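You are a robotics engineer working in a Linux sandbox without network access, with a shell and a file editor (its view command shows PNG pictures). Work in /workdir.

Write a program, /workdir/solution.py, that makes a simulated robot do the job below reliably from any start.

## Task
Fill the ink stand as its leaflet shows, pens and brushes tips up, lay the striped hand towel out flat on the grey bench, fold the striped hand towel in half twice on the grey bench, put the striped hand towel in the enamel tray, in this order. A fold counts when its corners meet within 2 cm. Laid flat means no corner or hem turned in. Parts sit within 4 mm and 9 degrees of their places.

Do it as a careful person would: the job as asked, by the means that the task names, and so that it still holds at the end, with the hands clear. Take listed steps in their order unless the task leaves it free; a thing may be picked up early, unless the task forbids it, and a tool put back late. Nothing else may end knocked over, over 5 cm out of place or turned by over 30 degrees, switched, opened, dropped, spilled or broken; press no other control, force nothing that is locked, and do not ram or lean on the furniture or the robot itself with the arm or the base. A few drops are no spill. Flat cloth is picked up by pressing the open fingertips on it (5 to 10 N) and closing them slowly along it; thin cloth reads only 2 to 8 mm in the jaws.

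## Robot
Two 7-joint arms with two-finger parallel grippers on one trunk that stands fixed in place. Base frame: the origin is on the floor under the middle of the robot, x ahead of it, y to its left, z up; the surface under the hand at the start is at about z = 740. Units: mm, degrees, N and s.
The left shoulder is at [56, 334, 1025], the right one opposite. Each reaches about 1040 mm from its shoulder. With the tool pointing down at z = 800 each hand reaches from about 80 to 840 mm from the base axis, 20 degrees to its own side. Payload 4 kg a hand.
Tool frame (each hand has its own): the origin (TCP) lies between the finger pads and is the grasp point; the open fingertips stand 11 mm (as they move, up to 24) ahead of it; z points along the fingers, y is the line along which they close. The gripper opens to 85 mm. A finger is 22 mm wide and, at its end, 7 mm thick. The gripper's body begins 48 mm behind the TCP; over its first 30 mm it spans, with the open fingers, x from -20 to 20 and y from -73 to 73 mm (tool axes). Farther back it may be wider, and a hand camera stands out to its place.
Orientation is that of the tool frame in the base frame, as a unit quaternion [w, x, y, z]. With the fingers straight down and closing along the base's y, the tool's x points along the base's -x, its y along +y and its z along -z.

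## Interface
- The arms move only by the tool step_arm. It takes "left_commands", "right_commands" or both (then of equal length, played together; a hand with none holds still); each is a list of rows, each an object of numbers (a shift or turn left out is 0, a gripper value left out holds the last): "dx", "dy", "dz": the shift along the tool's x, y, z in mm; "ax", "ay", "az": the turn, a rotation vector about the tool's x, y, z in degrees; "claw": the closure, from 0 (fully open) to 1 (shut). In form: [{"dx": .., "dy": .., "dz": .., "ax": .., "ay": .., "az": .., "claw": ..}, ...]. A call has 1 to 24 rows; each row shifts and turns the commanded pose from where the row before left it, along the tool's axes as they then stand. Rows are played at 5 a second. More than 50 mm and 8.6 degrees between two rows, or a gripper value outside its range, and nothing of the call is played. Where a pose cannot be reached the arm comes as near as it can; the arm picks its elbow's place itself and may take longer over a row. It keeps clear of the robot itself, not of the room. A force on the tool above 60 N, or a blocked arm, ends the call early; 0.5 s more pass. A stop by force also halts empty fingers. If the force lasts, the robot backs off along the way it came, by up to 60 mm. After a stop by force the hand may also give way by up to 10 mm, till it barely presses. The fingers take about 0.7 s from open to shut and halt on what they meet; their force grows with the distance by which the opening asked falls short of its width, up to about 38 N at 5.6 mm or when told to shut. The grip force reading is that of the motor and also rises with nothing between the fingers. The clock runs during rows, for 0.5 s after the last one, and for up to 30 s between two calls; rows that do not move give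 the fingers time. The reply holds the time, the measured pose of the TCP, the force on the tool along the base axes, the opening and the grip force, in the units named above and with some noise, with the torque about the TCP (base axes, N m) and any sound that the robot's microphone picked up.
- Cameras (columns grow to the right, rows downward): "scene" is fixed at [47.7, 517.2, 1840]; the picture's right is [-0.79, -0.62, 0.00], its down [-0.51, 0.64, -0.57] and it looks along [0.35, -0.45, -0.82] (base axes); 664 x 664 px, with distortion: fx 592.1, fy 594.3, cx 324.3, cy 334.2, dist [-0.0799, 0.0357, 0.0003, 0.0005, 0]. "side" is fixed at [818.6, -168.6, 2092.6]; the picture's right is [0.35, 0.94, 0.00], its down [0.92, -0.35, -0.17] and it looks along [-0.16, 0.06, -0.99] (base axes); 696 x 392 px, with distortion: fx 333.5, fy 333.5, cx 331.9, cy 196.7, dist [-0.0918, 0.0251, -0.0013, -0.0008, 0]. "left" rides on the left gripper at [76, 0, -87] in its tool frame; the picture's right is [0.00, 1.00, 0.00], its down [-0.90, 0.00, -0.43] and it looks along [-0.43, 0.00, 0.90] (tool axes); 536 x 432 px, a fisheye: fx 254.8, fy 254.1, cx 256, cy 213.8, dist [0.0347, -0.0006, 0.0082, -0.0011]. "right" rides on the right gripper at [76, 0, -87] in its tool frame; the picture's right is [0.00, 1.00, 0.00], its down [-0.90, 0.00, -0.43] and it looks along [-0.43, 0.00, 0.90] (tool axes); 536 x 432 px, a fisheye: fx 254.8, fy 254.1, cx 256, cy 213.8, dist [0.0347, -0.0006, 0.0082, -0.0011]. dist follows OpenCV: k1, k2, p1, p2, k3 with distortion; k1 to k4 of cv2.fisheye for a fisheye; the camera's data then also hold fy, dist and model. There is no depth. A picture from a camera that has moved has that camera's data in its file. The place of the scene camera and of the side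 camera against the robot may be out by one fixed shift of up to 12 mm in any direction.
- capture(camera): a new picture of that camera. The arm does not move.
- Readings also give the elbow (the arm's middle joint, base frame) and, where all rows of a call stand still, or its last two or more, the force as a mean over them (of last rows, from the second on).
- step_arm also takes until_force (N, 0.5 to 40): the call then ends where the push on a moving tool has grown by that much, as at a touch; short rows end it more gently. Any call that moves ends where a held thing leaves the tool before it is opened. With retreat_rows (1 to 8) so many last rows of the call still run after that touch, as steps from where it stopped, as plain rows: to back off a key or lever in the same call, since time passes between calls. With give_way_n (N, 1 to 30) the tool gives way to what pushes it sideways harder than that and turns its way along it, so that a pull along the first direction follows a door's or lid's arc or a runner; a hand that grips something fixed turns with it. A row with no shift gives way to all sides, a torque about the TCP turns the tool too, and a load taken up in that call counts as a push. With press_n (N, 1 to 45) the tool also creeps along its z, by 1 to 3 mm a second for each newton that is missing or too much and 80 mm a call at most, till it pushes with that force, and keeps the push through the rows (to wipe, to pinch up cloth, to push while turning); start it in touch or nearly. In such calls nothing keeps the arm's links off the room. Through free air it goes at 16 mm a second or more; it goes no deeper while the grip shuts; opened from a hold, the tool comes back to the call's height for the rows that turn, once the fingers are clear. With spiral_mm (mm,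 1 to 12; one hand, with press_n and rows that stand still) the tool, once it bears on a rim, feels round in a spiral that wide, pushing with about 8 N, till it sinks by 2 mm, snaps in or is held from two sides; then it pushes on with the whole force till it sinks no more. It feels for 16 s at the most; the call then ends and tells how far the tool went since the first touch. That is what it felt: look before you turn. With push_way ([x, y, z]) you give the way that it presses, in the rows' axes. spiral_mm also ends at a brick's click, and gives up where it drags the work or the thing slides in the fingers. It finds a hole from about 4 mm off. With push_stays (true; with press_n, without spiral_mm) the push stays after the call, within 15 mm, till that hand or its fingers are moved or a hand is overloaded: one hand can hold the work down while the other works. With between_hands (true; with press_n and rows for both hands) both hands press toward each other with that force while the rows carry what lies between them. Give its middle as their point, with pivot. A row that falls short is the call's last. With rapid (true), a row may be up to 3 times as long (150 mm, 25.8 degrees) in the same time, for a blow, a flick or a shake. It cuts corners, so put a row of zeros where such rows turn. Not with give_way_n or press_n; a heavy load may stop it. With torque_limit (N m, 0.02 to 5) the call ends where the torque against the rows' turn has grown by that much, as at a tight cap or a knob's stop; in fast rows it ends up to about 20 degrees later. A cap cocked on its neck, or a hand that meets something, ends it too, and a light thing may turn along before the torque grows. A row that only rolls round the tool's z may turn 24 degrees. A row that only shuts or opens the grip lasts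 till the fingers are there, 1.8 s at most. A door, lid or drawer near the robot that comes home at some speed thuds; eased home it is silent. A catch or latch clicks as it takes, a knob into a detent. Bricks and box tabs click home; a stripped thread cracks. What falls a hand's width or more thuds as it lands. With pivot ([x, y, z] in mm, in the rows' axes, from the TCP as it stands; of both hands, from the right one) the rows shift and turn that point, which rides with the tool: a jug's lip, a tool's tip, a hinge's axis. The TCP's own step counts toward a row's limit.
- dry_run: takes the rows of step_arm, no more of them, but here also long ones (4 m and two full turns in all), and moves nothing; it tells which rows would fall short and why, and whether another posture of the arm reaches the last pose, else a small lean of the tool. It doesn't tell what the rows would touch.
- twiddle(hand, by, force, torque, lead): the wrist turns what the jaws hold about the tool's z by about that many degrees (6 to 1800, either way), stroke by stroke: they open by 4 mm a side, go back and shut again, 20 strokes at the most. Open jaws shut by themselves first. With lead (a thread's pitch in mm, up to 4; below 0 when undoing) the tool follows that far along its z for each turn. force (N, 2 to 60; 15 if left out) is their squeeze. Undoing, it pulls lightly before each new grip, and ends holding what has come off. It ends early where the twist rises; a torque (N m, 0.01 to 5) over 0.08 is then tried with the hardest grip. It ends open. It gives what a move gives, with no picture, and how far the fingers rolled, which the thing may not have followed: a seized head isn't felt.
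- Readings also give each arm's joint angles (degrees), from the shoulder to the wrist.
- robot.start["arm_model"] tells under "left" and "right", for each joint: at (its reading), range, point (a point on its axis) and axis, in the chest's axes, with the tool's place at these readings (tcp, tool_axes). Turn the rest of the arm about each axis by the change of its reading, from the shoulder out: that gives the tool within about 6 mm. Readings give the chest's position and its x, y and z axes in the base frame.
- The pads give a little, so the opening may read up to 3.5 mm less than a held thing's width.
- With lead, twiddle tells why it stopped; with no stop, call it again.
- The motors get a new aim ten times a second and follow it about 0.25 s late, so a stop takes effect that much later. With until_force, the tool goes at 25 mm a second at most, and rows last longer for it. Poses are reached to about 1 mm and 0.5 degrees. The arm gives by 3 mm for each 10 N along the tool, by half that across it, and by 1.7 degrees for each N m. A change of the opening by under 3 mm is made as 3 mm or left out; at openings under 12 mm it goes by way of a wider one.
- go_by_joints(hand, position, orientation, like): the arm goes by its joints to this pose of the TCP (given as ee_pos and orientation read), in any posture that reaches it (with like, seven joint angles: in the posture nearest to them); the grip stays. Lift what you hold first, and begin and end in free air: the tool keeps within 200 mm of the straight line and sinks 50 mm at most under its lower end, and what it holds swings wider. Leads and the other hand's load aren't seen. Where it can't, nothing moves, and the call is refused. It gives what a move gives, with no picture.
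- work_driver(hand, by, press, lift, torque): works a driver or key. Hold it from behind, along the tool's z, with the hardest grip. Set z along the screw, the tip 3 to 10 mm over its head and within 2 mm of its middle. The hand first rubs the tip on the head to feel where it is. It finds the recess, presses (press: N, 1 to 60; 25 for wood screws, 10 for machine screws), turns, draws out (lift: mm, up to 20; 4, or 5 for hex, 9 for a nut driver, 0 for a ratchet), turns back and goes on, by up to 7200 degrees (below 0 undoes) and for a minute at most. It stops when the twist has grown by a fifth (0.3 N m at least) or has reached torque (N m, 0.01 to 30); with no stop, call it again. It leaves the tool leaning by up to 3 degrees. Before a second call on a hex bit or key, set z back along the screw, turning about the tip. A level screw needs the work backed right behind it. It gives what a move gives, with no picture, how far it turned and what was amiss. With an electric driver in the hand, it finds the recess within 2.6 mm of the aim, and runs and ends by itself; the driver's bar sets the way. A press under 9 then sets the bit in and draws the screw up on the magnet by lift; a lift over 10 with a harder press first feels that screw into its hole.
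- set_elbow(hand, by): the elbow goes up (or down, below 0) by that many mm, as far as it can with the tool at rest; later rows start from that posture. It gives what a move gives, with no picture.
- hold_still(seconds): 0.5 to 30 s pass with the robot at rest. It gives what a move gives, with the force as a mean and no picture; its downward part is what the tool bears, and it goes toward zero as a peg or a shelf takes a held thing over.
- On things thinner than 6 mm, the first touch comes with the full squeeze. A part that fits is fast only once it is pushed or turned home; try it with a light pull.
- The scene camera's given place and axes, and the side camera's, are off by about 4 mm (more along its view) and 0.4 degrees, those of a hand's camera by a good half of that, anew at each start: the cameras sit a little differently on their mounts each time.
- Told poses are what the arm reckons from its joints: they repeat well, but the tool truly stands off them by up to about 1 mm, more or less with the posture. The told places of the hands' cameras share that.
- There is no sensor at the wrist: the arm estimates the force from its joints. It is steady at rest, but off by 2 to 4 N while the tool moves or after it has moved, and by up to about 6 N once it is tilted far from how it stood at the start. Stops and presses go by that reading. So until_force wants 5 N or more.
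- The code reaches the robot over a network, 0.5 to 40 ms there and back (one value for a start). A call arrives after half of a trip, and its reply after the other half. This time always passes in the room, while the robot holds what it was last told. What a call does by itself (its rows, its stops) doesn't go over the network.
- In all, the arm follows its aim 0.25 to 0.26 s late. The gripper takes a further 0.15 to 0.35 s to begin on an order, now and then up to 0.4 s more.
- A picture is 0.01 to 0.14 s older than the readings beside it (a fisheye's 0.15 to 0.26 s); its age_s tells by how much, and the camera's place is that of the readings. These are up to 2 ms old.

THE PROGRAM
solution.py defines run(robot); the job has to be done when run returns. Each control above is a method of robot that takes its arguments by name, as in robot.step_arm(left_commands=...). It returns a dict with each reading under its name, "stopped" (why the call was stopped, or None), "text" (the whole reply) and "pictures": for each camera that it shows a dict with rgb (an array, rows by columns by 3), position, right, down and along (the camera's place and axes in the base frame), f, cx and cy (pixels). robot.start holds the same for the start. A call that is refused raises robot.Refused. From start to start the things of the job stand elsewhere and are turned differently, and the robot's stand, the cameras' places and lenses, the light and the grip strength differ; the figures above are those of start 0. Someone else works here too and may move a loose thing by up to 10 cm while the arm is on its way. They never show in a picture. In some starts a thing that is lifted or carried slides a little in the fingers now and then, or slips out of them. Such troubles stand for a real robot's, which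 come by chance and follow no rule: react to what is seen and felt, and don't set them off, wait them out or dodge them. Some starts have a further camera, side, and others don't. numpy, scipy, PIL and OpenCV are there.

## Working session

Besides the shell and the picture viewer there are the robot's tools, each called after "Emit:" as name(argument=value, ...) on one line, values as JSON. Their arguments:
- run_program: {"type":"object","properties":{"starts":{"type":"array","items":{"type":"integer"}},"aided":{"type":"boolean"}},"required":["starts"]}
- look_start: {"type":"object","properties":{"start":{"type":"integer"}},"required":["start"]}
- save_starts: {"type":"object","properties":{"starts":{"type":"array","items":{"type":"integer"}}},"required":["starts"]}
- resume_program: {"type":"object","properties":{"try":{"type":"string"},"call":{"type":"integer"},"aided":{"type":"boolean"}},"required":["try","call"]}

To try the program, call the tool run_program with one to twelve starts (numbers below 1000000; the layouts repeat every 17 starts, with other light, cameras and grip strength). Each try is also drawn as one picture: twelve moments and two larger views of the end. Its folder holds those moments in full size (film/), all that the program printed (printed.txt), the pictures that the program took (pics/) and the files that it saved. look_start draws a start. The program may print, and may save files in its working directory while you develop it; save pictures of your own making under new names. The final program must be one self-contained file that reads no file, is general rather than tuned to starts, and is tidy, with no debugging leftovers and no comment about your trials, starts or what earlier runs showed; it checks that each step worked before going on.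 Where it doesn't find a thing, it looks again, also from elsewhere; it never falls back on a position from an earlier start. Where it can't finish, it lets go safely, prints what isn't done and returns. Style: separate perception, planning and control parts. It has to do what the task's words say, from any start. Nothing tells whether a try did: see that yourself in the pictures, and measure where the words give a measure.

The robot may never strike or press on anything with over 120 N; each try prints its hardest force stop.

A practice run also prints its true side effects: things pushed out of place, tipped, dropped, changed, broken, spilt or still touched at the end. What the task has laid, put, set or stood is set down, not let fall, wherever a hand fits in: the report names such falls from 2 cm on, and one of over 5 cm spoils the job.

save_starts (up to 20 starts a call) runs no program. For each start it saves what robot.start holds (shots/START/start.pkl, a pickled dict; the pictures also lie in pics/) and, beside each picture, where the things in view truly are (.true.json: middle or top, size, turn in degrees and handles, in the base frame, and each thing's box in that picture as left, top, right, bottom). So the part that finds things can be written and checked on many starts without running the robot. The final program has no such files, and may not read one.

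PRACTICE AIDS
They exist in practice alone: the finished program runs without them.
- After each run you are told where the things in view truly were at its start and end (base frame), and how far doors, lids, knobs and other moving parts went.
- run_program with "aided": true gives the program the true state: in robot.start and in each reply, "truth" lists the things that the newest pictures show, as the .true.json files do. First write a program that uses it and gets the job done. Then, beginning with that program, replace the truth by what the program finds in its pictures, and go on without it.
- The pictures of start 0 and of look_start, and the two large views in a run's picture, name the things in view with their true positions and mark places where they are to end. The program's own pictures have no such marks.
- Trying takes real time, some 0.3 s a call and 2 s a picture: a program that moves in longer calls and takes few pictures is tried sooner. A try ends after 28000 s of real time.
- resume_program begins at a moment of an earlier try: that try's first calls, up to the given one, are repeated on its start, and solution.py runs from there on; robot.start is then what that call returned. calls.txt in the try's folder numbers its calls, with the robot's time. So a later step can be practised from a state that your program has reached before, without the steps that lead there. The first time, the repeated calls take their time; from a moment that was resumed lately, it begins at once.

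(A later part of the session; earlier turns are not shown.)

```bash
cd /workdir; ls; wc -l src/*; cat mk.sh; cat src/a_head.py; cat src/e3_towel.py
```

```text
__pycache__
ed.py
k1.py
k2.py
k3.py
k4.py
k5.py
mk.sh
mont.py
pics
runs
shots
solution.py
src
start0
t1.py
t2.py
t3.py
t4.py
tl.py
v
var.txt
    102 src/a_head.py
    202 src/b1_view.py
    408 src/b2_things.py
     98 src/b3_scene.py
    164 src/b4_towel.py
    120 src/c0_arm.py
    263 src/c1_plan.py
    197 src/c2_towel.py
     20 src/cam.py
    105 src/d_hands.py
     99 src/e1_work.py
    287 src/e2_stand.py
    304 src/e3_towel.py
     15 src/kin.py
      0 src/old
     29 src/y1.py
      9 src/y2.py
      6 src/y3.py
     13 src/y4.py
     57 src/y5.py
     95 src/z_log.py
   2593 total
#!/bin/bash
cd /workdir; o="src/a_head.py $(ls src/[bc][0-9]*.py) src/d_hands.py $(ls src/e[0-9]*.py)"; for f in "$@"; do o="$o src/$f.py"; done; cat $o > solution.py; python3 -m py_compile solution.py
"""Fill the ink stand, then flatten the towel, fold it twice and put it in the tray.

The file has four parts: geometry, perception (pictures to poses), planning (poses to
hand poses) and control (the arms, and the steps of the job with their checks).
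Units are mm, degrees and N, in the robot's base frame.
"""
from dataclasses import dataclass, field

import cv2
import numpy as np
from scipy import ndimage
from scipy.optimize import least_squares, minimize
from scipy.spatial.transform import Rotation

# --------------------------------------------------------------------------------------
# Geometry
# --------------------------------------------------------------------------------------

BENCH_Z = 740.0
HANDS = ("left", "right")
SIDE = {"left": 1.0, "right": -1.0}
CAMERA_MOUNT = np.array([76.0, 0.0, -87.0])
FINGER_REACH = 24.0
UP = np.array([0.0, 0.0, 1.0])


def unit(vector):
    vector = np.asarray(vector, float)
    return vector / (np.linalg.norm(vector) + 1e-12)


def heading(vector):
    return float(np.degrees(np.arctan2(vector[1], vector[0])))


def angle_between(a, b):
    return float(np.degrees(np.arccos(np.clip(unit(a) @ unit(b), -1.0, 1.0))))


def way(angle):
    """The level unit vector with this heading."""
    return np.array([np.cos(np.radians(angle)), np.sin(np.radians(angle))])


def wrap(angle, period=360.0, middle=0.0):
    return (angle - middle + period / 2) % period - period / 2 + middle


def turn(vector):
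    """The matrix of a rotation vector given in degrees."""
    return Rotation.from_rotvec(vector, degrees=True).as_matrix()


def turn_z(angle):
    return turn([0.0, 0.0, angle])


def at(xy, z):
    return np.array([xy[0], xy[1], z], float)


def distance(a, b):
    """Level distance between two points."""
    return float(np.hypot(a[0] - b[0], a[1] - b[1]))


def tool_axes(facing, lean=(0.0, 0.0)):
    """Tool axes with the camera at heading `facing` and the wrist leaning towards `lean`."""
    return turn([-lean[1], lean[0], 0.0]) @ turn_z(facing) @ np.diag([1.0, -1.0, -1.0])


def facing_and_lean(hand, axes):
    """The inverse of tool_axes, with the facing inside the range of that hand's wrist."""
    back = -axes[:, 2]
    lean = unit(back[:2]) * np.degrees(np.arccos(np.clip(back[2], -1.0, 1.0)))
    facing = heading(turn([lean[1], -lean[0], 0.0]) @ axes[:, 0])
    return np.array([wrap(facing, middle=-45.0 * SIDE[hand]), *lean])


@dataclass
class Pose:
    """A frame: of a tool, or of a thing."""
    point: np.ndarray
    axes: np.ndarray

    def place(self, local):
        return np.asarray(local, float) @ self.axes.T + self.point

    def local(self, points):
        return (np.asarray(points, float) - self.point) @ self.axes

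    def shifted(self, shift):
        return Pose(self.point + np.asarray(shift, float), self.axes)

    def at_height(self, z):
        return Pose(at(self.point, z), self.axes)

    @property
    def yaw(self):
        return heading(self.axes[:, 0])



class TowelWork:
    """Looking at the towel and taking hold of it, for the three steps that handle it."""

    def __init__(self, worker):
        self.worker, self.hands = worker, worker.hands
        self.holds = {}
        self.settle()

    @property
    def scene(self):
        return self.worker.scene

    def settle(self):
        """Choose where the towel is to lie, from the latest survey."""
        self.solid = Relief(self.scene, towel=False)
        self.place = flat_place(self.solid, self.scene)
        self.edge = level_frame((self.scene.front, self.place.point[1]), BENCH_Z, 0.0)

    def inspect(self, hand, middle=None):
        """The towel and its free corners, from two looks."""
        middle, cloths = self.place.point[:2] if middle is None else middle, []
        if not self.holds:
            self.worker.make_way_for(hand, Relief(self.scene))
        for aside in (70.0, -20.0):
            pose = viewpoint(hand, self.solid, middle + [0.0, aside * SIDE[hand]], 345.0, 0.0, tilts=(8.0, 20.0))
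            if pose is not None:
                self.worker.reach(hand, pose, Relief(self.scene), opening=85.0)
            cloths.append(Cloth(self.worker.look(hand), self.scene, middle))
        corners = [seen_twice(first, second, corner) for first, second in zip(cloths, cloths[::-1]) for corner in first.corners()]
        corners.sort(key=lambda corner: -corner.score)
        corners = [corner for index, corner in enumerate(corners) if all(distance(corner.point, other.point) > 15.0 for other in corners[:index])]
        self.scene.towel_seen(cloths[-1])
        note("inspect", hand, cloths[-1], corners)
        return cloths[-1], corners

    def easiest(self, holds, route_for):
        """Of several holds for one hand, the one that strains the arm least on the route to come."""
        def strain(hold):
            path = path_through(hold.hand, [hold.tool, hold.tool, *route_for(hold)])
            return max(-2.0, self.hands.arms[hold.hand].best_posture(self.hands.joints(hold.hand), path, self.solid.wall)[1])

        return min(holds, key=strain) if len(holds) > 1 else holds[0]

    def holding(self, hand):
        return hand in self.holds and 0.5 < self.hands.opening(hand) < 30.0

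    def take(self, holds, route_for):
        """Pinch the towel with one hand or both; tell whether all have hold."""
        hands, relief = self.hands, Relief(self.scene)
        if len(holds) == 1 and not self.holds:
            self.worker.make_way_for(holds[0].hand, relief)
        for hold in sorted(holds, key=lambda hold: hold.hand != "right"):
            above = hold.tool.shifted(UP * (35.0 if hold.corner else 75.0))
            if not self.worker.reach(hold.hand, above, relief, opening=hold.opening, then=[hold.tool, *route_for(hold)]):
                return False
        self.worker.pinch({hold.hand: hold.tool for hold in holds}, holds[0].opening, {hold.hand: hold.shift for hold in holds})
        self.holds.update({hold.hand: hold for hold in holds})
        note("took", {hold.hand: (hands.opening(hold.hand), hold.corner and (hold.corner.free, kind_of(hold.corner)[1] * SIDE[hold.hand])) for hold in holds})
        return all(self.holding(hold.hand) for hold in holds)

    def carry(self, route_for, step=25.0, **options):
        """Take every holding hand along its route; tell whether they all got there with the towel."""
        stopped = self.hands.follow({hand: route_for(hold) for hand, hold in self.holds.items()}, step=step, **options)
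        return stopped is None and all(map(self.holding, self.holds))

    def shake(self, swing):
        """Loosen the folds of the hanging towel."""
        aim = dict(self.hands.aim)
        return self.carry(lambda hold: [aim[hold.hand].shifted(np.multiply(swing, share)) for share in (1, -1, 1, -1, 1, -1, 0, 0)], 140.0, rapid=True)

    def let_go(self, *hands):
        if hands:
            self.hands.stay(hands, 2, opening=30.0)
            self.hands.follow({hand: [self.hands.aim[hand].shifted(UP * 60.0 - self.hands.aim[hand].axes[:, 2] * 30.0)] for hand in hands}, step=25.0)
        for hand in hands:
            del self.holds[hand]

    def give_up_holds(self):
        """Whatever still hangs from the hands is first laid in the middle of its place."""
        hands, place = self.hands, self.place
        for _ in range(3):
            self.let_go(*[hand for hand in self.holds if not self.holding(hand)])
            tips = [tip_of(hands.aim[hand]) for hand in self.holds]
            if all(tip[2] < BENCH_Z + 30.0 and tip[0] > self.scene.front + 10.0 for tip in tips):
                break
            if len(tips) == 2:
                span = distance(*tips) - 15.0
                self.carry(lambda hold: [*diagonal_route(hold, place, span, True)[:-1], hold.pose(place, 85.0, span / 2, 20.0)])
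                continue
            self.worker.make_way_for(next(iter(self.holds)), Relief(self.scene))
            drawn_out = tips[0][2] < BENCH_Z + 70.0 and tips[0][0] > self.scene.front + 30.0
            self.carry(lambda hold: ([] if drawn_out else raise_route(hold, place, hands.aim[hold.hand]) + draw_route(hold, place))
                       + [hold.pose(place, 20.0, 150.0, 18.0, (10.0, 0.0))])
        self.let_go(*self.holds)


class Spreader:
    """The second step: find the two corners of a long hem, let the towel hang from them and lay it out."""

    def __init__(self, work):
        self.work, self.hands = work, work.hands

    def run(self):
        """The frame of the towel once it lies flat on the bench."""
        work, slid = self.work, False
        middle = work.scene.towel_middle()
        for _ in range(ROUNDS):
            cloth, corners = work.inspect("right", middle)
            middle, flat = None, flat_frame(cloth, corners)
            if flat is not None and (slid or footprint(flat, (TOWEL_WIDTH, TOWEL_LENGTH))[:, 0].min() > work.scene.front + 2.0):
                return flat
            slid = flat is not None
            corners = [corner for corner in corners if corner.score > 0.55 and corner.height < 14.0]
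            pair = self.long_pair(corners)
            if slid:
                self.slide(flat, work.place)
            elif pair is None:
                self.work_from_one_corner(cloth, corners)
            elif work.take(pair, self.spread_route):
                self.stretch_and_lay()
            work.give_up_holds()
        raise Unfinished("the towel is not laid out flat")

    def spread_route(self, hold):
        return [hang_pose(hold, self.work.place, LONG_SPAN), *edge_route(hold, self.work.edge, LONG_SPAN)]

    def long_pair(self, corners):
        """Holds for both hands on two corners whose long hems point at each other."""
        work, pairs = self.work, []
        for left in corners:
            for right in corners:
                across = left.point - right.point
                skew = max(angle_between(right.long, across), angle_between(left.long, -across))
                if left.striped != right.striped and 160.0 < np.linalg.norm(across) < TOWEL_LENGTH + 12.0 and across[1] > 0.5 * abs(across[0]) and skew < 60.0:
                    pairs.append((0.01 * skew - left.score - right.score, left, right))
        for _, left, right in sorted(pairs, key=lambda pair: pair[0]):
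            holds = [corner_holds(hand, corner, work.solid, work.scene) for hand, corner in zip(HANDS, (left, right))]
            if all(holds):
                pair = [work.easiest(choices, self.spread_route) for choices in holds]
                if hands_apart(pair[0].tool, pair[1].tool) > 35.0:
                    return pair
        return None

    def work_from_one_corner(self, cloth, corners):
        """The right hand keeps one corner while the left tries others. Drawn out, the towel ends in a corner;
        stretched between those two and laid down, it shows the other two."""
        work, place = self.work, self.work.place

        def route(hold):
            return raise_route(hold, place, hold.tool) + draw_route(hold, place) + self.spread_route(hold)

        choices = [corner_holds("right", corner, work.solid, work.scene) for corner in sorted(corners, key=lambda corner: -corner_merit(corner))]
        choices += [plain_holds("right", point, work.solid, work.scene) for point in cloth.tips()]
        anchor = next((work.easiest(holds, route) for holds in choices if holds), None)
        if anchor is None or not work.take([anchor], route) or not work.carry(lambda hold: raise_route(hold, place, hold.tool), 30.0):
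            return
        note("raised")
        if SHAKE and not work.shake([0.0, 35.0, 45.0]):
            return
        note("shaken")
        if not work.carry(lambda hold: draw_route(hold, place), 30.0) or anchor.corner is None or self.hands.opening("right") > 4.5:
            return
        for _ in range(3):
            second = self.second_hold(anchor, *work.inspect("left"))
            if second is None:
                return
            if not work.take([second], self.spread_route):
                work.let_go(*work.holds.keys() & {"left"})
            elif not self.stretch_and_lay():
                return

    def second_hold(self, anchor, cloth, corners):
        """A hold for the left hand on the other corner of the held hem, or else on the far end of the towel."""
        work, held = self.work, self.hands.aim["right"]
        others = [corner for corner in corners if corner.striped != anchor.corner.striped and corner.score > 0.5 and corner.height < 14.0]
        others.sort(key=lambda corner: (distance(corner.point, held.point) > TOWEL_LENGTH + 5.0) - corner_merit(corner))
        choices = [corner_holds("left", corner, work.solid, work.scene) for corner in others]
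        choices += [plain_holds("left", point, work.solid, work.scene) for point in sorted(cloth.tips(), key=lambda point: -distance(point, held.point))[:2]]
        choices = [[hold for hold in holds if hands_apart(hold.tool, held) > 35.0 and distance(hold.tool.point, held.point) > 170.0] for holds in choices]
        return next((work.easiest(holds, self.spread_route) for holds in choices if holds), None)

    def stretch(self):
        """Lift the towel, pull it taut and shake it; the span between the hands, or None."""
        work, hands, place = self.work, self.hands, self.work.place
        span = np.clip(distance(hands.aim["left"].point, hands.aim["right"].point) - 25.0, 235.0, 370.0)
        if not work.carry(lambda hold: [hang_pose(hold, place, span)]):
            return None
        hands.rest()
        work.carry(lambda hold: [hang_pose(hold, place, 435.0)], 5.0, until_force=6.0)
        span = distance(tip_of(hands.pose("left")), tip_of(hands.pose("right"))) - 6.0
        note("stretched", span)
        if all(map(work.holding, HANDS)) and work.carry(lambda hold: [hang_pose(hold, place, span - 35.0)]) and work.shake([50.0, 0.0, 35.0]):
            note("shaken")
            return span
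        return None

    def stretch_and_lay(self):
        """Lay down what the hands hold. Unless it was a long hem, the right hand keeps its hold and True is returned."""
        work, place = self.work, self.work.place
        span = self.stretch()
        if span is None:
            return False
        if abs(span - LONG_SPAN) < 35.0:
            if not work.carry(lambda hold: edge_route(hold, work.edge, span)[:2]):
                return False
            if self.trails_open():
                self.lay_over_edge(span)
                return False
        away = kind_of(work.holds["right"].corner)[1] < 0
        if not work.carry(lambda hold: [hang_pose(hold, place, span), *diagonal_route(hold, place, span, away)]):
            return False
        work.let_go("left")
        return True

    def trails_open(self):
        """Whether the whole lower hem trails far behind the hands, so that the towel will stay on the bench when let go."""
        for hand in HANDS:
            tip = tip_of(self.hands.aim[hand])[:2]
            cloth = Cloth(self.work.worker.look(hand), self.work.scene, tip + [60.0, -100.0 * SIDE[hand]])
            wide = cloth.covers(tip + grid([70.0, 100.0, 125.0], -SIDE[hand] * np.array([35.0, 90.0, 150.0])))
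            note("trail", hand, cloth, wide, [int(cloth.plan.xy[:, 0, 0][cloth.mask[:, int(cloth.plan.cells(tip - [0, SIDE[hand] * y])[0])]].max(initial=0) - tip[0]) for y in (35, 90, 150)])
            if not wide:
                return False
        return True

    def lay_over_edge(self, span):
        """A pinched hem stays turned in. Let go over the bench's edge it falls open, and the towel is then slid back."""
        work = self.work
        if work.carry(lambda hold: edge_route(hold, work.edge, span)[2:]):
            self.hands.stay(HANDS, 4, opening=34.0)
            self.hands.follow({hand: [self.hands.aim[hand].shifted(UP * 50.0)] for hand in HANDS}, step=20.0)
            work.holds.clear()
            note("released")
            self.slide(work.edge.shifted([TOWEL_WIDTH / 2 - PAST_EDGE - 52.0, 0.0, 0.0]), work.place.shifted([5.0, 0.0, 0.0]))

    def slide(self, frame, goal):
        """Draw the open towel from one frame to another under the closed fingertips of both hands."""
        work, hands, poses = self.work, self.hands, {}
        for hand in HANDS:
            spot = [TOWEL_WIDTH / 2 - 45.0, SIDE[hand] * (TOWEL_LENGTH / 2 - 48.0), 0.0]
            poses[hand] = sliding_poses(hand, frame.place(spot), goal.place(spot), facing_and_lean(hand, hands.aim[hand].axes)[0], work.solid)
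        for hand in HANDS[::-1]:
            if poses[hand] is None or not work.worker.reach(hand, poses[hand][0].shifted(UP * 25.0), work.solid, opening=0.0, then=poses[hand]):
                return
        hands.follow({hand: poses[hand][:1] for hand in HANDS}, until_force=8.0)
        hands.stay(HANDS, 4, press_n=6.0)
        hands.follow({hand: [hands.aim[hand].shifted(end.point - start.point)] for hand, (start, end) in poses.items()}, step=10.0, press_n=6.0)
        hands.follow({hand: [hands.aim[hand].shifted(UP * 40.0)] for hand in HANDS}, step=20.0)
        hands.forget_press(HANDS)
        note("slid")


class Folder:
    """The last two steps. A fold is made by lifting the towel at its middle line and laying it down again."""

    def __init__(self, work):
        self.work, self.hands = work, work.hands

    def drape(self, choices, plan):
        """Take the towel with one of each hand's holds and lay it as planned; tell whether that went through."""
        work = self.work
        if not all(choices):
            return False
        holds = [work.easiest(options, lambda hold: plan.route(hold, 45.0)) for options in choices]
        lean = plan.steepest_lean(holds, work.solid)
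        done = work.take(holds, lambda hold: plan.route(hold, lean)) and work.carry(lambda hold: plan.route(hold, lean)[:2], 20.0)
        note("fold hangs")
        done = done and work.carry(lambda hold: plan.route(hold, lean)[2:], 20.0)
        note("fold laid", done, lean)
        if done:
            self.hands.stay(work.holds, 2, opening=plan.opening)
            self.hands.follow({hand: plan.retreat(hold, lean) for hand, hold in work.holds.items()}, step=15.0)
            work.holds.clear()
        work.give_up_holds()
        return done

    def outline(self, middle, along, **options):
        """The frame of the folded towel, with x near the heading `along`, and its length and width."""
        work = self.work
        work.worker.travel("right", viewpoint("right", work.solid, middle, 345.0, 0.0, tilts=(8.0, 20.0)), Relief(work.scene), opening=85.0)
        cloth = Cloth(work.worker.look("right"), work.scene, middle, BENCH_Z + 6.0, **options)
        work.scene.towel_seen(cloth)
        middle, angle, length, width = cloth.plan.rectangle(cloth.mask)
        note("fold seen", cloth, angle, length, width, 100 * cloth.area / length / width)
        return level_frame(middle, BENCH_Z, wrap(angle, 180.0, along)), length, width

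    def run(self, flat):
        work, scene, place = self.work, self.work.scene, self.work.place
        span = LONG_SPAN - 2.0
        choices = [square_holds(hand, flat.place([0.0, SIDE[hand] * span / 2, 0.0])[:2], flat, 44.0, work.solid, scene) for hand in HANDS]
        if not self.drape(choices, Drape(place, span - 2.0, TOWEL_WIDTH / 2 - 14.0, 35.0, 65.0, 17.0)):
            return
        strip, _, _ = self.outline(place.place([-25.0, 0.0, 0.0])[:2], -90.0)
        length = TOWEL_LENGTH / 2 - 14.0
        if not self.drape([square_holds("right", strip.point[:2], strip, 60.0, work.solid, scene)], Drape(strip, 0.0, length, 100.0, 85.0, 25.0)):
            return
        packet, long, _ = self.outline(strip.place([20.0, 0.0, 0.0])[:2], -90.0)
        tray = level_frame(scene.tray.point, TRAY_FLOOR, scene.tray.yaw)
        for _ in range(3):
            holds = square_holds("right", packet.place([long / 2 - 13.0, 0.0, 0.0])[:2], packet, 50.0, work.solid, scene, -25.0)
            if not self.drape([holds], Drape(tray, 0.0, length, 78.0, 35.0, 22.0, TRAY_TOP - TRAY_FLOOR)):
                return
            packet, long, _ = self.outline(tray.point[:2], tray.yaw, tray=True)wc: src/old: Is a directory
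```

```bash
cd /workdir; cat src/c2_towel.py; cat src/y5.py; cat src/y4.py; cat src/z_log.py
```

```text
# --------------------------------------------------------------------------------------
# Planning: the towel
# --------------------------------------------------------------------------------------

HEM_OPENING, HEM_DEPTH, HEM_OFFSET = 44.0, 27.0, 13.0
LONG_SPAN = TOWEL_LENGTH - 2 * HEM_OFFSET
PAST_EDGE, EDGE_CLEARANCE = 20.0, 45.0


def tip_pose(point, facing, lean=(0.0, 0.0)):
    """The tool pose that has the closed fingertips at a point."""
    axes = tool_axes(facing, lean)
    return Pose(np.asarray(point, float) - axes[:, 2] * FINGER_REACH, axes)


def tip_of(pose):
    return pose.place(UP * FINGER_REACH)


def flat_place(relief, scene):
    """The frame of the open towel on the bench, x along its stripes, with the most room for it and the fingers."""
    shares = np.linspace(-0.5, 0.5, 15)
    sides = [(grid([-0.5], shares), 9.0), (grid([0.5], shares), 30.0), (grid(shares, [-0.5, 0.5]), 14.0)]
    rim = np.vstack([points for points, _ in sides]) * [TOWEL_WIDTH, TOWEL_LENGTH]
    wanted = np.concatenate([np.full(len(points), room) for points, room in sides])
    middles = grid(scene.front + TOWEL_WIDTH / 2 + np.arange(4.0, 90.0, 3.0), scene.stand.point[1] + np.arange(-150.0, 200.0, 4.0))
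    best = None
    for yaw in np.arange(-16.0, 16.1, 2.0):
        spare = relief.plan.values(relief.room, middles[:, None] + rim @ turn_z(yaw)[:2, :2].T) - wanted
        scores = -np.log(np.exp(-spare / 6.0).sum(1)) * 6.0 - 0.15 * abs(yaw)
        if best is None or scores.max() > best[0]:
            best = scores.max(), level_frame(middles[scores.argmax()], BENCH_Z, yaw)
    return best[1]


@dataclass
class Hold:
    """A pinch on the towel: where the tool presses, and how it shifts while the jaws close."""
    hand: str
    tool: Pose
    opening: float
    shift: np.ndarray
    camera_inward: bool = True
    corner: Corner = None

    @property
    def closing(self):
        """The heading of the frame in which `pose` gives the tool's own facing."""
        return facing_and_lean(self.hand, self.tool.axes)[0] + 90.0 * SIDE[self.hand] * (1.0 if self.camera_inward else -1.0)

    def pose(self, frame, x, y, height, lean=(0.0, 0.0)):
        """The tool over a point of a frame, turned so that the held hem points to the other hand's side; y is outward."""
        side = SIDE[self.hand]
        facing = frame.yaw - 90.0 * side * (1.0 if self.camera_inward else -1.0)
        return tip_pose(frame.place([x, y * side, height]), facing, frame.axes[:2, :2] @ [lean[0], lean[1] * side])

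    def near_pose(self, frame, x, y, height, lean=0.0):
        """Close to the robot the wrist has to lean ahead: as little as will do."""
        poses = [self.pose(frame, x, y, height, (more, 0.0)) for more in np.arange(lean, max(lean, 44.0) + 1.0, 2.0)]
        return next((pose for pose in poses if reachable(self.hand, pose.shifted([-6.0, 0.0, 0.0]), 180.0)), poses[-1])


def pinch_pose(hand, point, facing, opening, relief, scene):
    """A tool with both open fingertips just over the ground, leaning only about the line of its jaws; None if there is none."""
    floor = scene.floor_under(point)
    for tilt in (0.0, 7.0, -7.0, 14.0, -14.0, 21.0, -21.0):
        tool = tip_pose(at(point - way(facing) * 0.3 * tilt, floor + 5.0 + 0.2 * abs(tilt)), facing, way(facing) * tilt)
        fingers = tool.place(box_points((-4, -opening / 2 - 5, FINGER_REACH), (4, opening / 2 + 5, FINGER_REACH)))
        if reachable(hand, tool, 130.0) and fingers[:, 0].min() > scene.front and relief.clearance(tool, hand_points(opening + 2.0)) > 2.0:
            return tool
    return None


def corner_holds(hand, corner, relief, scene):
    """At a corner, closing across its long hem. Where little of it lies free, the outer finger sweeps it up from the bench."""
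    depth, shift = (HEM_DEPTH, 0.0) if corner.free > 46.0 else (HEM_DEPTH - 13.0, HEM_OPENING / 2)
    point, holds = corner.inside(HEM_OFFSET, depth), []
    for inward in (True, False):
        tool = pinch_pose(hand, point, heading(corner.long * (1.0 if inward else -1.0)), HEM_OPENING, relief, scene)
        if tool is not None:
            holds.append(Hold(hand, tool, HEM_OPENING, corner.short * shift, inward, corner))
    return holds


def square_holds(hand, point, frame, opening, relief, scene, shift=0.0):
    """Holds at a point with the jaws closing along a frame's x."""
    holds = []
    for inward in (True, False):
        tool = pinch_pose(hand, point, frame.yaw - 90.0 * SIDE[hand] * (1.0 if inward else -1.0), opening, relief, scene)
        if tool is not None:
            holds.append(Hold(hand, tool, opening, frame.axes[:2, 0] * shift, inward))
    return holds


def plain_holds(hand, point, relief, scene):
    """From above on whatever lies there, with the jaws turned any way."""
    pointing = heading(at(point, 0.0) - shoulder(hand))
    tools = [pinch_pose(hand, point, pointing + turned, HEM_OPENING, relief, scene) for turned in (0.0, 45.0, -45.0, 90.0, -90.0)]
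    return [Hold(hand, tool, HEM_OPENING, np.zeros(2)) for tool in tools if tool is not None][:1]


def sliding_poses(hand, start, goal, facing, relief):
    """Closed fingertips over two points of the bench, turned alike and as near to `facing` as may be; None if there are none."""
    for lean in (0.0, 10.0, 20.0):
        for turned in (0.0, 45.0, -45.0, 90.0, -90.0, 135.0, -135.0, 180.0):
            poses = [tip_pose(at(point, BENCH_Z + 6.0), facing + turned, (lean, 0.0)) for point in (start, goal)]
            if all(reachable(hand, pose, 130.0) and relief.clearance(pose, hand_points(0.0)) > 2.0 for pose in poses):
                return poses
    return None


def hands_apart(first, second):
    """The least distance between two hands at these tool poses."""
    points = hand_points(HEM_OPENING)
    return float(np.linalg.norm(first.place(points)[:, None] - second.place(points), axis=-1).min())


def raise_route(hold, place, tool):
    """Up from where the tool is, till the towel hangs free from one hand."""
    start = place.local(tip_of(tool))
    return [hold.pose(place, 0.4 * start[0], 0.5 * start[1] * SIDE[hold.hand], 230.0, (0.0, 10.0)),
            hold.pose(place, -5.0, -190.0, 465.0, (0.0, 30.0))]


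def draw_route(hold, place):
    """Down towards the hand's own side, so that the towel trails out on the bench."""
    return [hold.pose(place, -5.0, -170.0, 400.0, (0.0, 30.0)), hold.pose(place, 10.0, 255.0, 62.0, (0.0, 10.0))]


def hang_pose(hold, place, span):
    return hold.pose(place, -20.0, span / 2, 285.0, (12.0, 0.0))


def diagonal_route(hold, place, span, away):
    """Lay what hangs between the hands on the bench, going away from the robot or towards it."""
    if not away:
        return [hold.pose(place, TOWEL_WIDTH / 2, span / 2, 235.0, (5.0, 0.0)), hold.near_pose(place, -100.0, span / 2, 36.0)]
    return [hold.pose(place, -TOWEL_WIDTH / 2 - 35.0, span / 2, 255.0, (22.0, 0.0)),
            hold.pose(place, -TOWEL_WIDTH / 2 - 25.0, span / 2, 212.0, (22.0, 0.0)),
            hold.pose(place, 50.0, span / 2, 58.0, (8.0, 0.0)),
            hold.pose(place, 95.0, span / 2, 36.0, (5.0, 0.0))]


def edge_route(hold, edge, span):
    """From the far side, past a place to look from, to just beyond the bench's front edge."""
    top, end = hold.pose(edge, TOWEL_WIDTH + 22.0, span / 2, 255.0, (5.0, 0.0)), hold.near_pose(edge, -PAST_EDGE, span / 2, 14.0)
    return [top, line_of(hold.hand, top, end, 3)[1], end]


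@dataclass
class Drape:
    """How to lay down a towel that hangs from a crease, so that its tail cannot tuck under.

    The tail is lowered beyond the bench's front edge and drawn over it. The jaws close along the frame's x;
    the fingertips come heading outward by `slant`, and end at `end` (x, outward).
    """
    frame: Pose
    end: np.ndarray
    slant: float
    length: float
    opening: float
    front: float
    room: float = 26.0

    def low(self, lean, opening):
        """The height of the fingertips' middle when the lower one is just over the ground."""
        return 3.0 + (opening / 2 + 7.0) * np.sin(np.radians(lean))

    def route(self, hold, lean):
        frame, low, clear = self.frame, self.low(lean, self.opening), self.length + 28.0
        outward = [1.0, SIDE[hold.hand], 0.0]
        end, forward = frame.place(at(self.end, 0.0) * outward), frame.axes @ (at(way(self.slant), 0.0) * outward)
        square = level_frame((self.front, end[1] - forward[1] * (end[0] - self.front) / forward[0]), BENCH_Z, 0.0)
        radius = 0.75 * self.length - 22.0
        arc = [(-EDGE_CLEARANCE, clear), (-EDGE_CLEARANCE, radius), (0.0, radius), *(way(angle) * radius for angle in (60.0, 35.0))]
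        sideways = forward[1] / forward[0] * SIDE[hold.hand]
        return [hold.pose(level_frame(tip_of(hold.tool), BENCH_Z, hold.closing), 0.0, 0.0, clear),
                *(hold.near_pose(square, x, sideways * max(x, 0.0), height, 28.0) for x, height in arc),
                hold.pose(frame, *(self.end - way(self.slant) * 20.0), low + 14.0, (max(15.0, lean - 5.0), 0.0)),
                hold.pose(frame, *self.end, low, (lean, 0.0))]

    def retreat(self, hold, lean):
        """Out of the fold without lifting it: ahead first, then up."""
        (x, y), low, ahead = self.end, self.low(lean, self.opening), self.room
        return [hold.pose(self.frame, x + ahead, y, low + 14.0, (0.8 * lean, 0.0)),
                hold.pose(self.frame, x + ahead + 8.0, y, low + 75.0, (0.5 * lean, 0.0))]

    def steepest_lean(self, holds, relief):
        """The steepest lean at the end that is in reach and keeps the hands off the things around."""
        body = hand_points(self.opening)
        body = body[body[:, 2] < 0.0]
        for lean in (50.0, 43.0, 36.0, 29.0):
            if all(reachable(hold.hand, pose, 135.0) and relief.clearance(pose, body) > 6.0
                   for hold in holds for pose in self.route(hold, lean)[-2:] + self.retreat(hold, lean)):
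                return lean
        return 22.0
LIMIT=400
V=eval(open('/workdir/var.txt').read())
def corners(): return np.array(SPY.T['striped hand towel']['own_corners'], float)
def tell(what, F):
    c=corners(); L=F.local(c); t=SPY.T['striped hand towel']
    log('*', what, 'w%.1f'%SPY.last['right_gripper_width'], 'tip', F.local(tip_of(SPY.worker.hands.pose('right'))).round().astype(int), ' '.join(str(p.round().astype(int)) for p in L), 'meet', np.array([np.linalg.norm(c[i]-c[j]) for i,j in ((0,3),(1,2),(0,1),(2,3),(0,2),(1,3))]).astype(int), 'top %d'%(t['top_z']-740), t['lies_open'])
def snap(name, cam='left'):
    SPY.worker.hands.rest(); o=SPY.r.capture(camera=cam); SPY.n+=1; cv2.imwrite(name+'.jpg', o['pictures'][cam]['rgb'][...,::-1])
def begin(robot):
    global SPY
    SPY=robot=Spy(robot); W=robot.worker=Worker(robot); f='/workdir/v/scene%d.pkl'%START
    import pickle
    if _os.path.exists(f):
        d,W.bench_tone=pickle.load(open(f,'rb'))
        def back(v):
            if isinstance(v,tuple) and v and v[0]=='Pose': return Pose(*v[1:])
            if isinstance(v,tuple) and v and v[0]=='Plan': p=Plan.__new__(Plan); p.__dict__=v[1]; return p
            return v
        W.scene=Scene(**{k:back(v) for k,v in d.items()})
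    else:
        W.survey(); d={k:(('Pose',v.point,v.axes) if isinstance(v,Pose) else ('Plan',v.__dict__) if isinstance(v,Plan) else v) for k,v in W.scene.__dict__.items() if k not in ('spots','seated')}
        pickle.dump((d,W.bench_tone),open(f,'wb'))
    W.scene.seated=set(PARTS); return W, TowelWork(W)
def run(robot):
    try: experiment(robot)
    except Exception:
        import traceback; log('* CRASH', traceback.format_exc())
def experiment(robot):
    W,work=begin(robot); H=W.hands; scene=W.scene; log('*',V)
    c=corners(); a,b=(c[1]+c[2])/2,(c[0]+c[3])/2
    if a[1]<b[1]: a,b=b,a
    F=level_frame((a+b)/2,BENCH_Z,heading(b-a)); F=level_frame(F.place([0,64,0]),BENCH_Z,F.yaw)   # x toward -y, y toward far
    tell('start',F)

    hold=square_holds('right',F.place([0,64-V['s'],0])[:2],F,V['op'],work.solid,scene)[0]; log('* hold',hold.camera_inward,hold.closing)
    G=level_frame((scene.front,work.place.point[1]),BENCH_Z,0.); 
    plan=Drape(G,np.array([205.,-40.]),-30.,200.,25.,scene.front); lean=plan.steepest_lean([hold],work.solid); route=plan.route(hold,lean)
    work.take([hold],lambda h:route); tell('closed',G)
    W.reach('left',tip_pose(G.place([60,250,110]),-90,(0,55)),Relief(scene),opening=85.)
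    H.move('right',*route[:2],step=20); tell('hangs',G)
    H.move('right',route[2],step=20); tell('down',G); snap('a'); H.move('right',route[3],step=20); tell('edge',G)
    H.move('right',*route[4:],step=20); tell('laid',G); snap('b')
    H.stay(['right'],2,opening=25.); H.move('right',*plan.retreat(hold,lean),step=15); tell('free',G); snap('c','right')
    op=38.; low=plan.low(lean,op)-3; x,y=plan.end
    H.move('right',hold.pose(G,x+30,y,low+6,(lean,0)),opening=op,step=20); H.move('right',hold.pose(G,x+22,y,low,(lean,0)),hold.pose(G,x-8,y,low,(lean,0)),step=10); tell('around',G); snap('d','right')
    H.stay(['right'],5,opening=0.); tell('regrasp',G)
    hold=Hold('right',H.aim['right'],op,np.zeros(2),True)
    T=level_frame(scene.tray.point,TRAY_FLOOR,scene.tray.yaw)
    plan=Drape(T,np.array([70.,52.]),30.,200.,22.,scene.front,14.); lift=plan.route(hold,45.)[0]; hold.camera_inward=False
    lean=plan.steepest_lean([hold],work.solid); route=[lift]+plan.route(hold,lean)[1:]
    log('* strain',H.arms['right'].strain(H.joints('right'),path_through('right',[H.aim['right'],*route]),work.solid.wall),lean)
    H.move('right',route[0],step=20); tell('hangs',G); snap('e')
    H.move('right',route[1],step=20); tell('turned',G)
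    H.move('right',route[2],step=20); tell('down',G); H.move('right',route[3],step=20); tell('edge',G)
    H.move('right',*route[4:],step=20); tell('laid',T)
    H.stay(['right'],2,opening=22.); H.move('right',*plan.retreat(hold,lean),step=15); tell('free',T)
    W.reach('right',viewpoint('right',work.solid,T.point[:2],250.,0.,tilts=(8.,20.)),work.solid,opening=85.); snap('f','right')
ROUNDS=10; LIMIT=330; SHAKE=(START//17)%2
def run(robot):
    global SPY
    SPY=robot=Spy(robot); W=robot.worker=Worker(robot)
    try:
        W.survey(); W.scene.seated=set(PARTS)
        work=TowelWork(W); log('* place',work.place.point,work.place.yaw,W.scene.front)
        flat=Spreader(work).run(); log('* FLAT')
        Folder(work).run(flat); log('* DONE')
    except Unfinished as e: log('* UNFINISHED',e)
    except TimeoutError: log('* LIMIT')
    except Exception:
        import traceback; log('* CRASH', traceback.format_exc())
import sys as _sys, os as _os, re as _re, pickle as _pickle, time as _time
np.set_printoptions(precision=1, suppress=True, linewidth=220)
_logf = open('log.txt', 'w', buffering=1)
_print = print
def log(*a): _print(*a, file=_logf)
try: RUN, START = [int(a) for a in _re.findall(r'\d+', _os.path.basename(_os.getcwd()))[:2]]
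except Exception: RUN = START = 0
LIMIT = 700
class Spy:
    def __init__(s, robot):
        if 'arm_model' not in robot.start: robot.start.update({k: v for k, v in _pickle.load(open('/workdir/shots/%d/start.pkl' % (START % 17), 'rb')).items() if k in ('arm_model',)})
        s.r = robot; s.start = robot.start; s.Refused = robot.Refused; s.n = 0; s.T = {}; s.last = robot.start; s.note(robot.start); s.t0 = _time.time()
    def note(s, o):
        for t in o.get('truth') or []: s.T[t['name']] = t
    def step_arm(s, **k):
        if s.last['t'] - s.start['t'] > LIMIT: raise TimeoutError('limit')
        o = s.r.step_arm(**k); s.n += 1; s.note(o); s.last = o
        opt = {a: (np.round(np.asarray(b, float), 2).tolist()) for a, b in k.items() if not a.endswith('_commands')}
        for h in HANDS:
            if h + '_commands' in k:
                ex = [l[:110] for l in o['text'].split('\n') if ('out of reach' in l or 'first touch' in l or 'sound' in l or 'short' in l or 'clear of' in l)]
                el = o[h + '_elbow']; s.wall = s.T['grey bench']['top'][1] - 590 if 'grey bench' in s.T else -9999
                if el[2] < 1000 or el[1] < s.wall + 130: ex.append('ELBOW %s' % el)
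                log('  #%d t%.0f %s' % (s.n, o['t'], h[0].upper()), len(k[h + '_commands']), np.array(o[h + '_ee_pos']), 'w%.1f' % o[h + '_gripper_width'], 'F', np.array(o[h + '_wrist_force']), opt or '', (o['stopped'] or '')[8:90], *ex)
        return o
    def capture(s, camera):
        o = s.r.capture(camera=camera); s.n += 1; s.note(o)
        rec = {k: v for k, v in s.last.items() if k.endswith(('_pos', '_orientation', '_width', 'angles'))}
        rec['truth'] = o.get('truth'); rec['tag'] = _sys._getframe(3).f_code.co_name + '<' + _sys._getframe(4).f_code.co_name; W = getattr(s, 'worker', None)
        if W and camera in HANDS: rec['mount'] = W.mount_error[camera]; rec['bench'] = W.bench_tone[camera]
        _pickle.dump(rec, open('cap%03d.pkl' % s.n, 'wb'))
        log('  #%d cap' % s.n, camera, rec['tag'], 'wall %.0f' % (_time.time() - s.t0))
        return o
    def __getattr__(s, n):
        f = getattr(s.r, n)
        def g(**k):
            try: o = f(**k)
            except s.Refused as e: log('* REFUSED', n, str(e)[:300]); raise
            s.n += 1; s.note(o); s.last = {**s.last, **o}
            if n != 'hold_still': log('  #%d t%.0f' % (s.n, o.get('t', 0)), n, k.get('hand'), np.array(k.get('like', [])), np.array(o.get('%s_joint angles' % k.get('hand'), [])), o.get('stopped'))
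            return o
        return g

def note(what, *a):
    T = SPY.T; out = []; part = None
    if sys_caller() in ('TowelWork', 'Spreader', 'Folder'): return towel_note(what, *a)
    for x in a:
        if isinstance(x, Part): part = x; out.append(x.colour)
        elif isinstance(x, Pose):
            t = T.get(part.name if part else 'ink stand')
            c = x.place(UP * part.shape.height / 2) if part else x.point - UP * 13
            out.append('%s yaw %.1f tilt %.0f' % (c, x.yaw, tilt_of(x)))
            if t: out.append('ERR %s %.1f' % (c - t['centre'], wrap(x.yaw - t['yaw'], 90)))
        elif isinstance(x, np.ndarray): out.append(np.array2string(x, precision=2))
        elif isinstance(x, float): out.append('%.2f' % x)
        else: out.append(x)
    if what == 'examine': out.append('c%.2f' % getattr(fit_part, 'miss', 0))
    if part and what in ('touch', 'spiral', 'seated', 'not seated', 'sight') and part.name in T and 'ink stand' in T:
        t, st = T[part.name], T['ink stand']; F = level_frame(st['centre'], SEAT_Z + part.shape.height / 2, st['yaw'] + 90)
        out.append('TRUE off %s yaw %d tilt %d stand %s %s' % (F.local(t['centre']) - at(part.seat, 0), t['yaw'] - st['yaw'], t['tilt'], st['centre'][:2], st['yaw']))
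    log('*', what, *out)

def sys_caller(): return type(_sys._getframe(2).f_locals.get('self')).__name__
def towel_note(what, *a):
    t = SPY.T.get('striped hand towel', {}); c = np.array(t.get('own_corners', np.zeros((4, 3))), float); out = []
    for x in a:
        if isinstance(x, Cloth):
            out.append('area %.2f' % (x.area / TOWEL_LENGTH / TOWEL_WIDTH)); cl = x
        elif isinstance(x, list) and x and isinstance(x[0], Corner):
            for k in x[:5]:
                d = np.linalg.norm(c[:, :2] - k.point, axis=1); i = d.argmin()
                if k.score > 0.4: out.append('%s%.2f h%.0f f%.0f %s' % ('S' if k.striped else 'C', k.score, k.height, k.free, 'c%d:%.0f' % (i, d[i]) if d[i] < 25 else 'FALSE'))
        elif isinstance(x, Pose): out.append('%s %.1f' % (x.point[:2], x.yaw))
        elif isinstance(x, float): out.append('%.1f' % x)
        else: out.append(x)
    if what in ('inspect', 'fold seen', 'trail'):
        im = draw_cloth(cl, a[2] if what == 'inspect' else [], c); cv2.imwrite('i%03d.jpg' % SPY.n, im[..., ::-1])
    if what.startswith('fold'): out.append('meet %s' % np.array([np.linalg.norm(c[i] - c[j]) for i, j in ((0, 3), (1, 2), (0, 1), (2, 3), (0, 2), (1, 3))]).astype(int))
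    if what == 'took':
        for h in a[0]:
            d = np.linalg.norm(c - tip_of(SPY.worker.hands.pose(h)), axis=1); out.append('%s->c%d:%.0f' % (h[0], d.argmin(), d.min()))
    log('*', '#%d t%.0f' % (SPY.n, SPY.last['t']), what, *out, '| open', t.get('lies_open'), 'top %.0f' % (t.get('top_z', 0) - 740), 'z', (c[:, 2] - 740).astype(int))
def draw_cloth(C, corners, truth):
    t = C.plan.tones; g = t[..., 0] - (t[..., 1] + t[..., 2]) / 3
    im = np.ascontiguousarray(np.uint8(np.clip(np.exp(np.stack([g + t[..., 1], g, g + t[..., 2]], -1)) * 125, 0, 255))); P = C.plan; q = lambda p: tuple(int(round(a)) for a in P.cells(p))
    for p in C.outline()[::3]: im[q(p)[1], q(p)[0]] = (255, 255, 0)
    corners = [c for c in corners if c.score > 0.4]
    for c in corners:
        col = (255, 0, 0) if c.striped else (0, 200, 0)
        cv2.line(im, q(c.point), q(c.point + c.long * 40), col, 1); cv2.line(im, q(c.point), q(c.point + c.short * 20), col, 1)
    for i, p in enumerate(truth): cv2.circle(im, q(C.view.on_level(C.view.project(np.array(p)), P.z)), 5, [(255, 0, 0), (0, 160, 0), (255, 0, 255), (0, 0, 0)][i], 2)
    im = np.ascontiguousarray(im[::-1, ::-1]); H, W = im.shape[:2]
    for c in corners: u, v = q(c.point); cv2.putText(im, '%d h%d' % (c.score * 100, c.height), (W - u + 5, H - v - 5), 0, 0.55, (255, 255, 0), 1)
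    im = np.ascontiguousarray(im[40:-40, 60:-60]); cv2.putText(im, '%d #%d' % (START, SPY.n), (5, 20), 0, 0.7, (255, 255, 255), 2)
    return im
```

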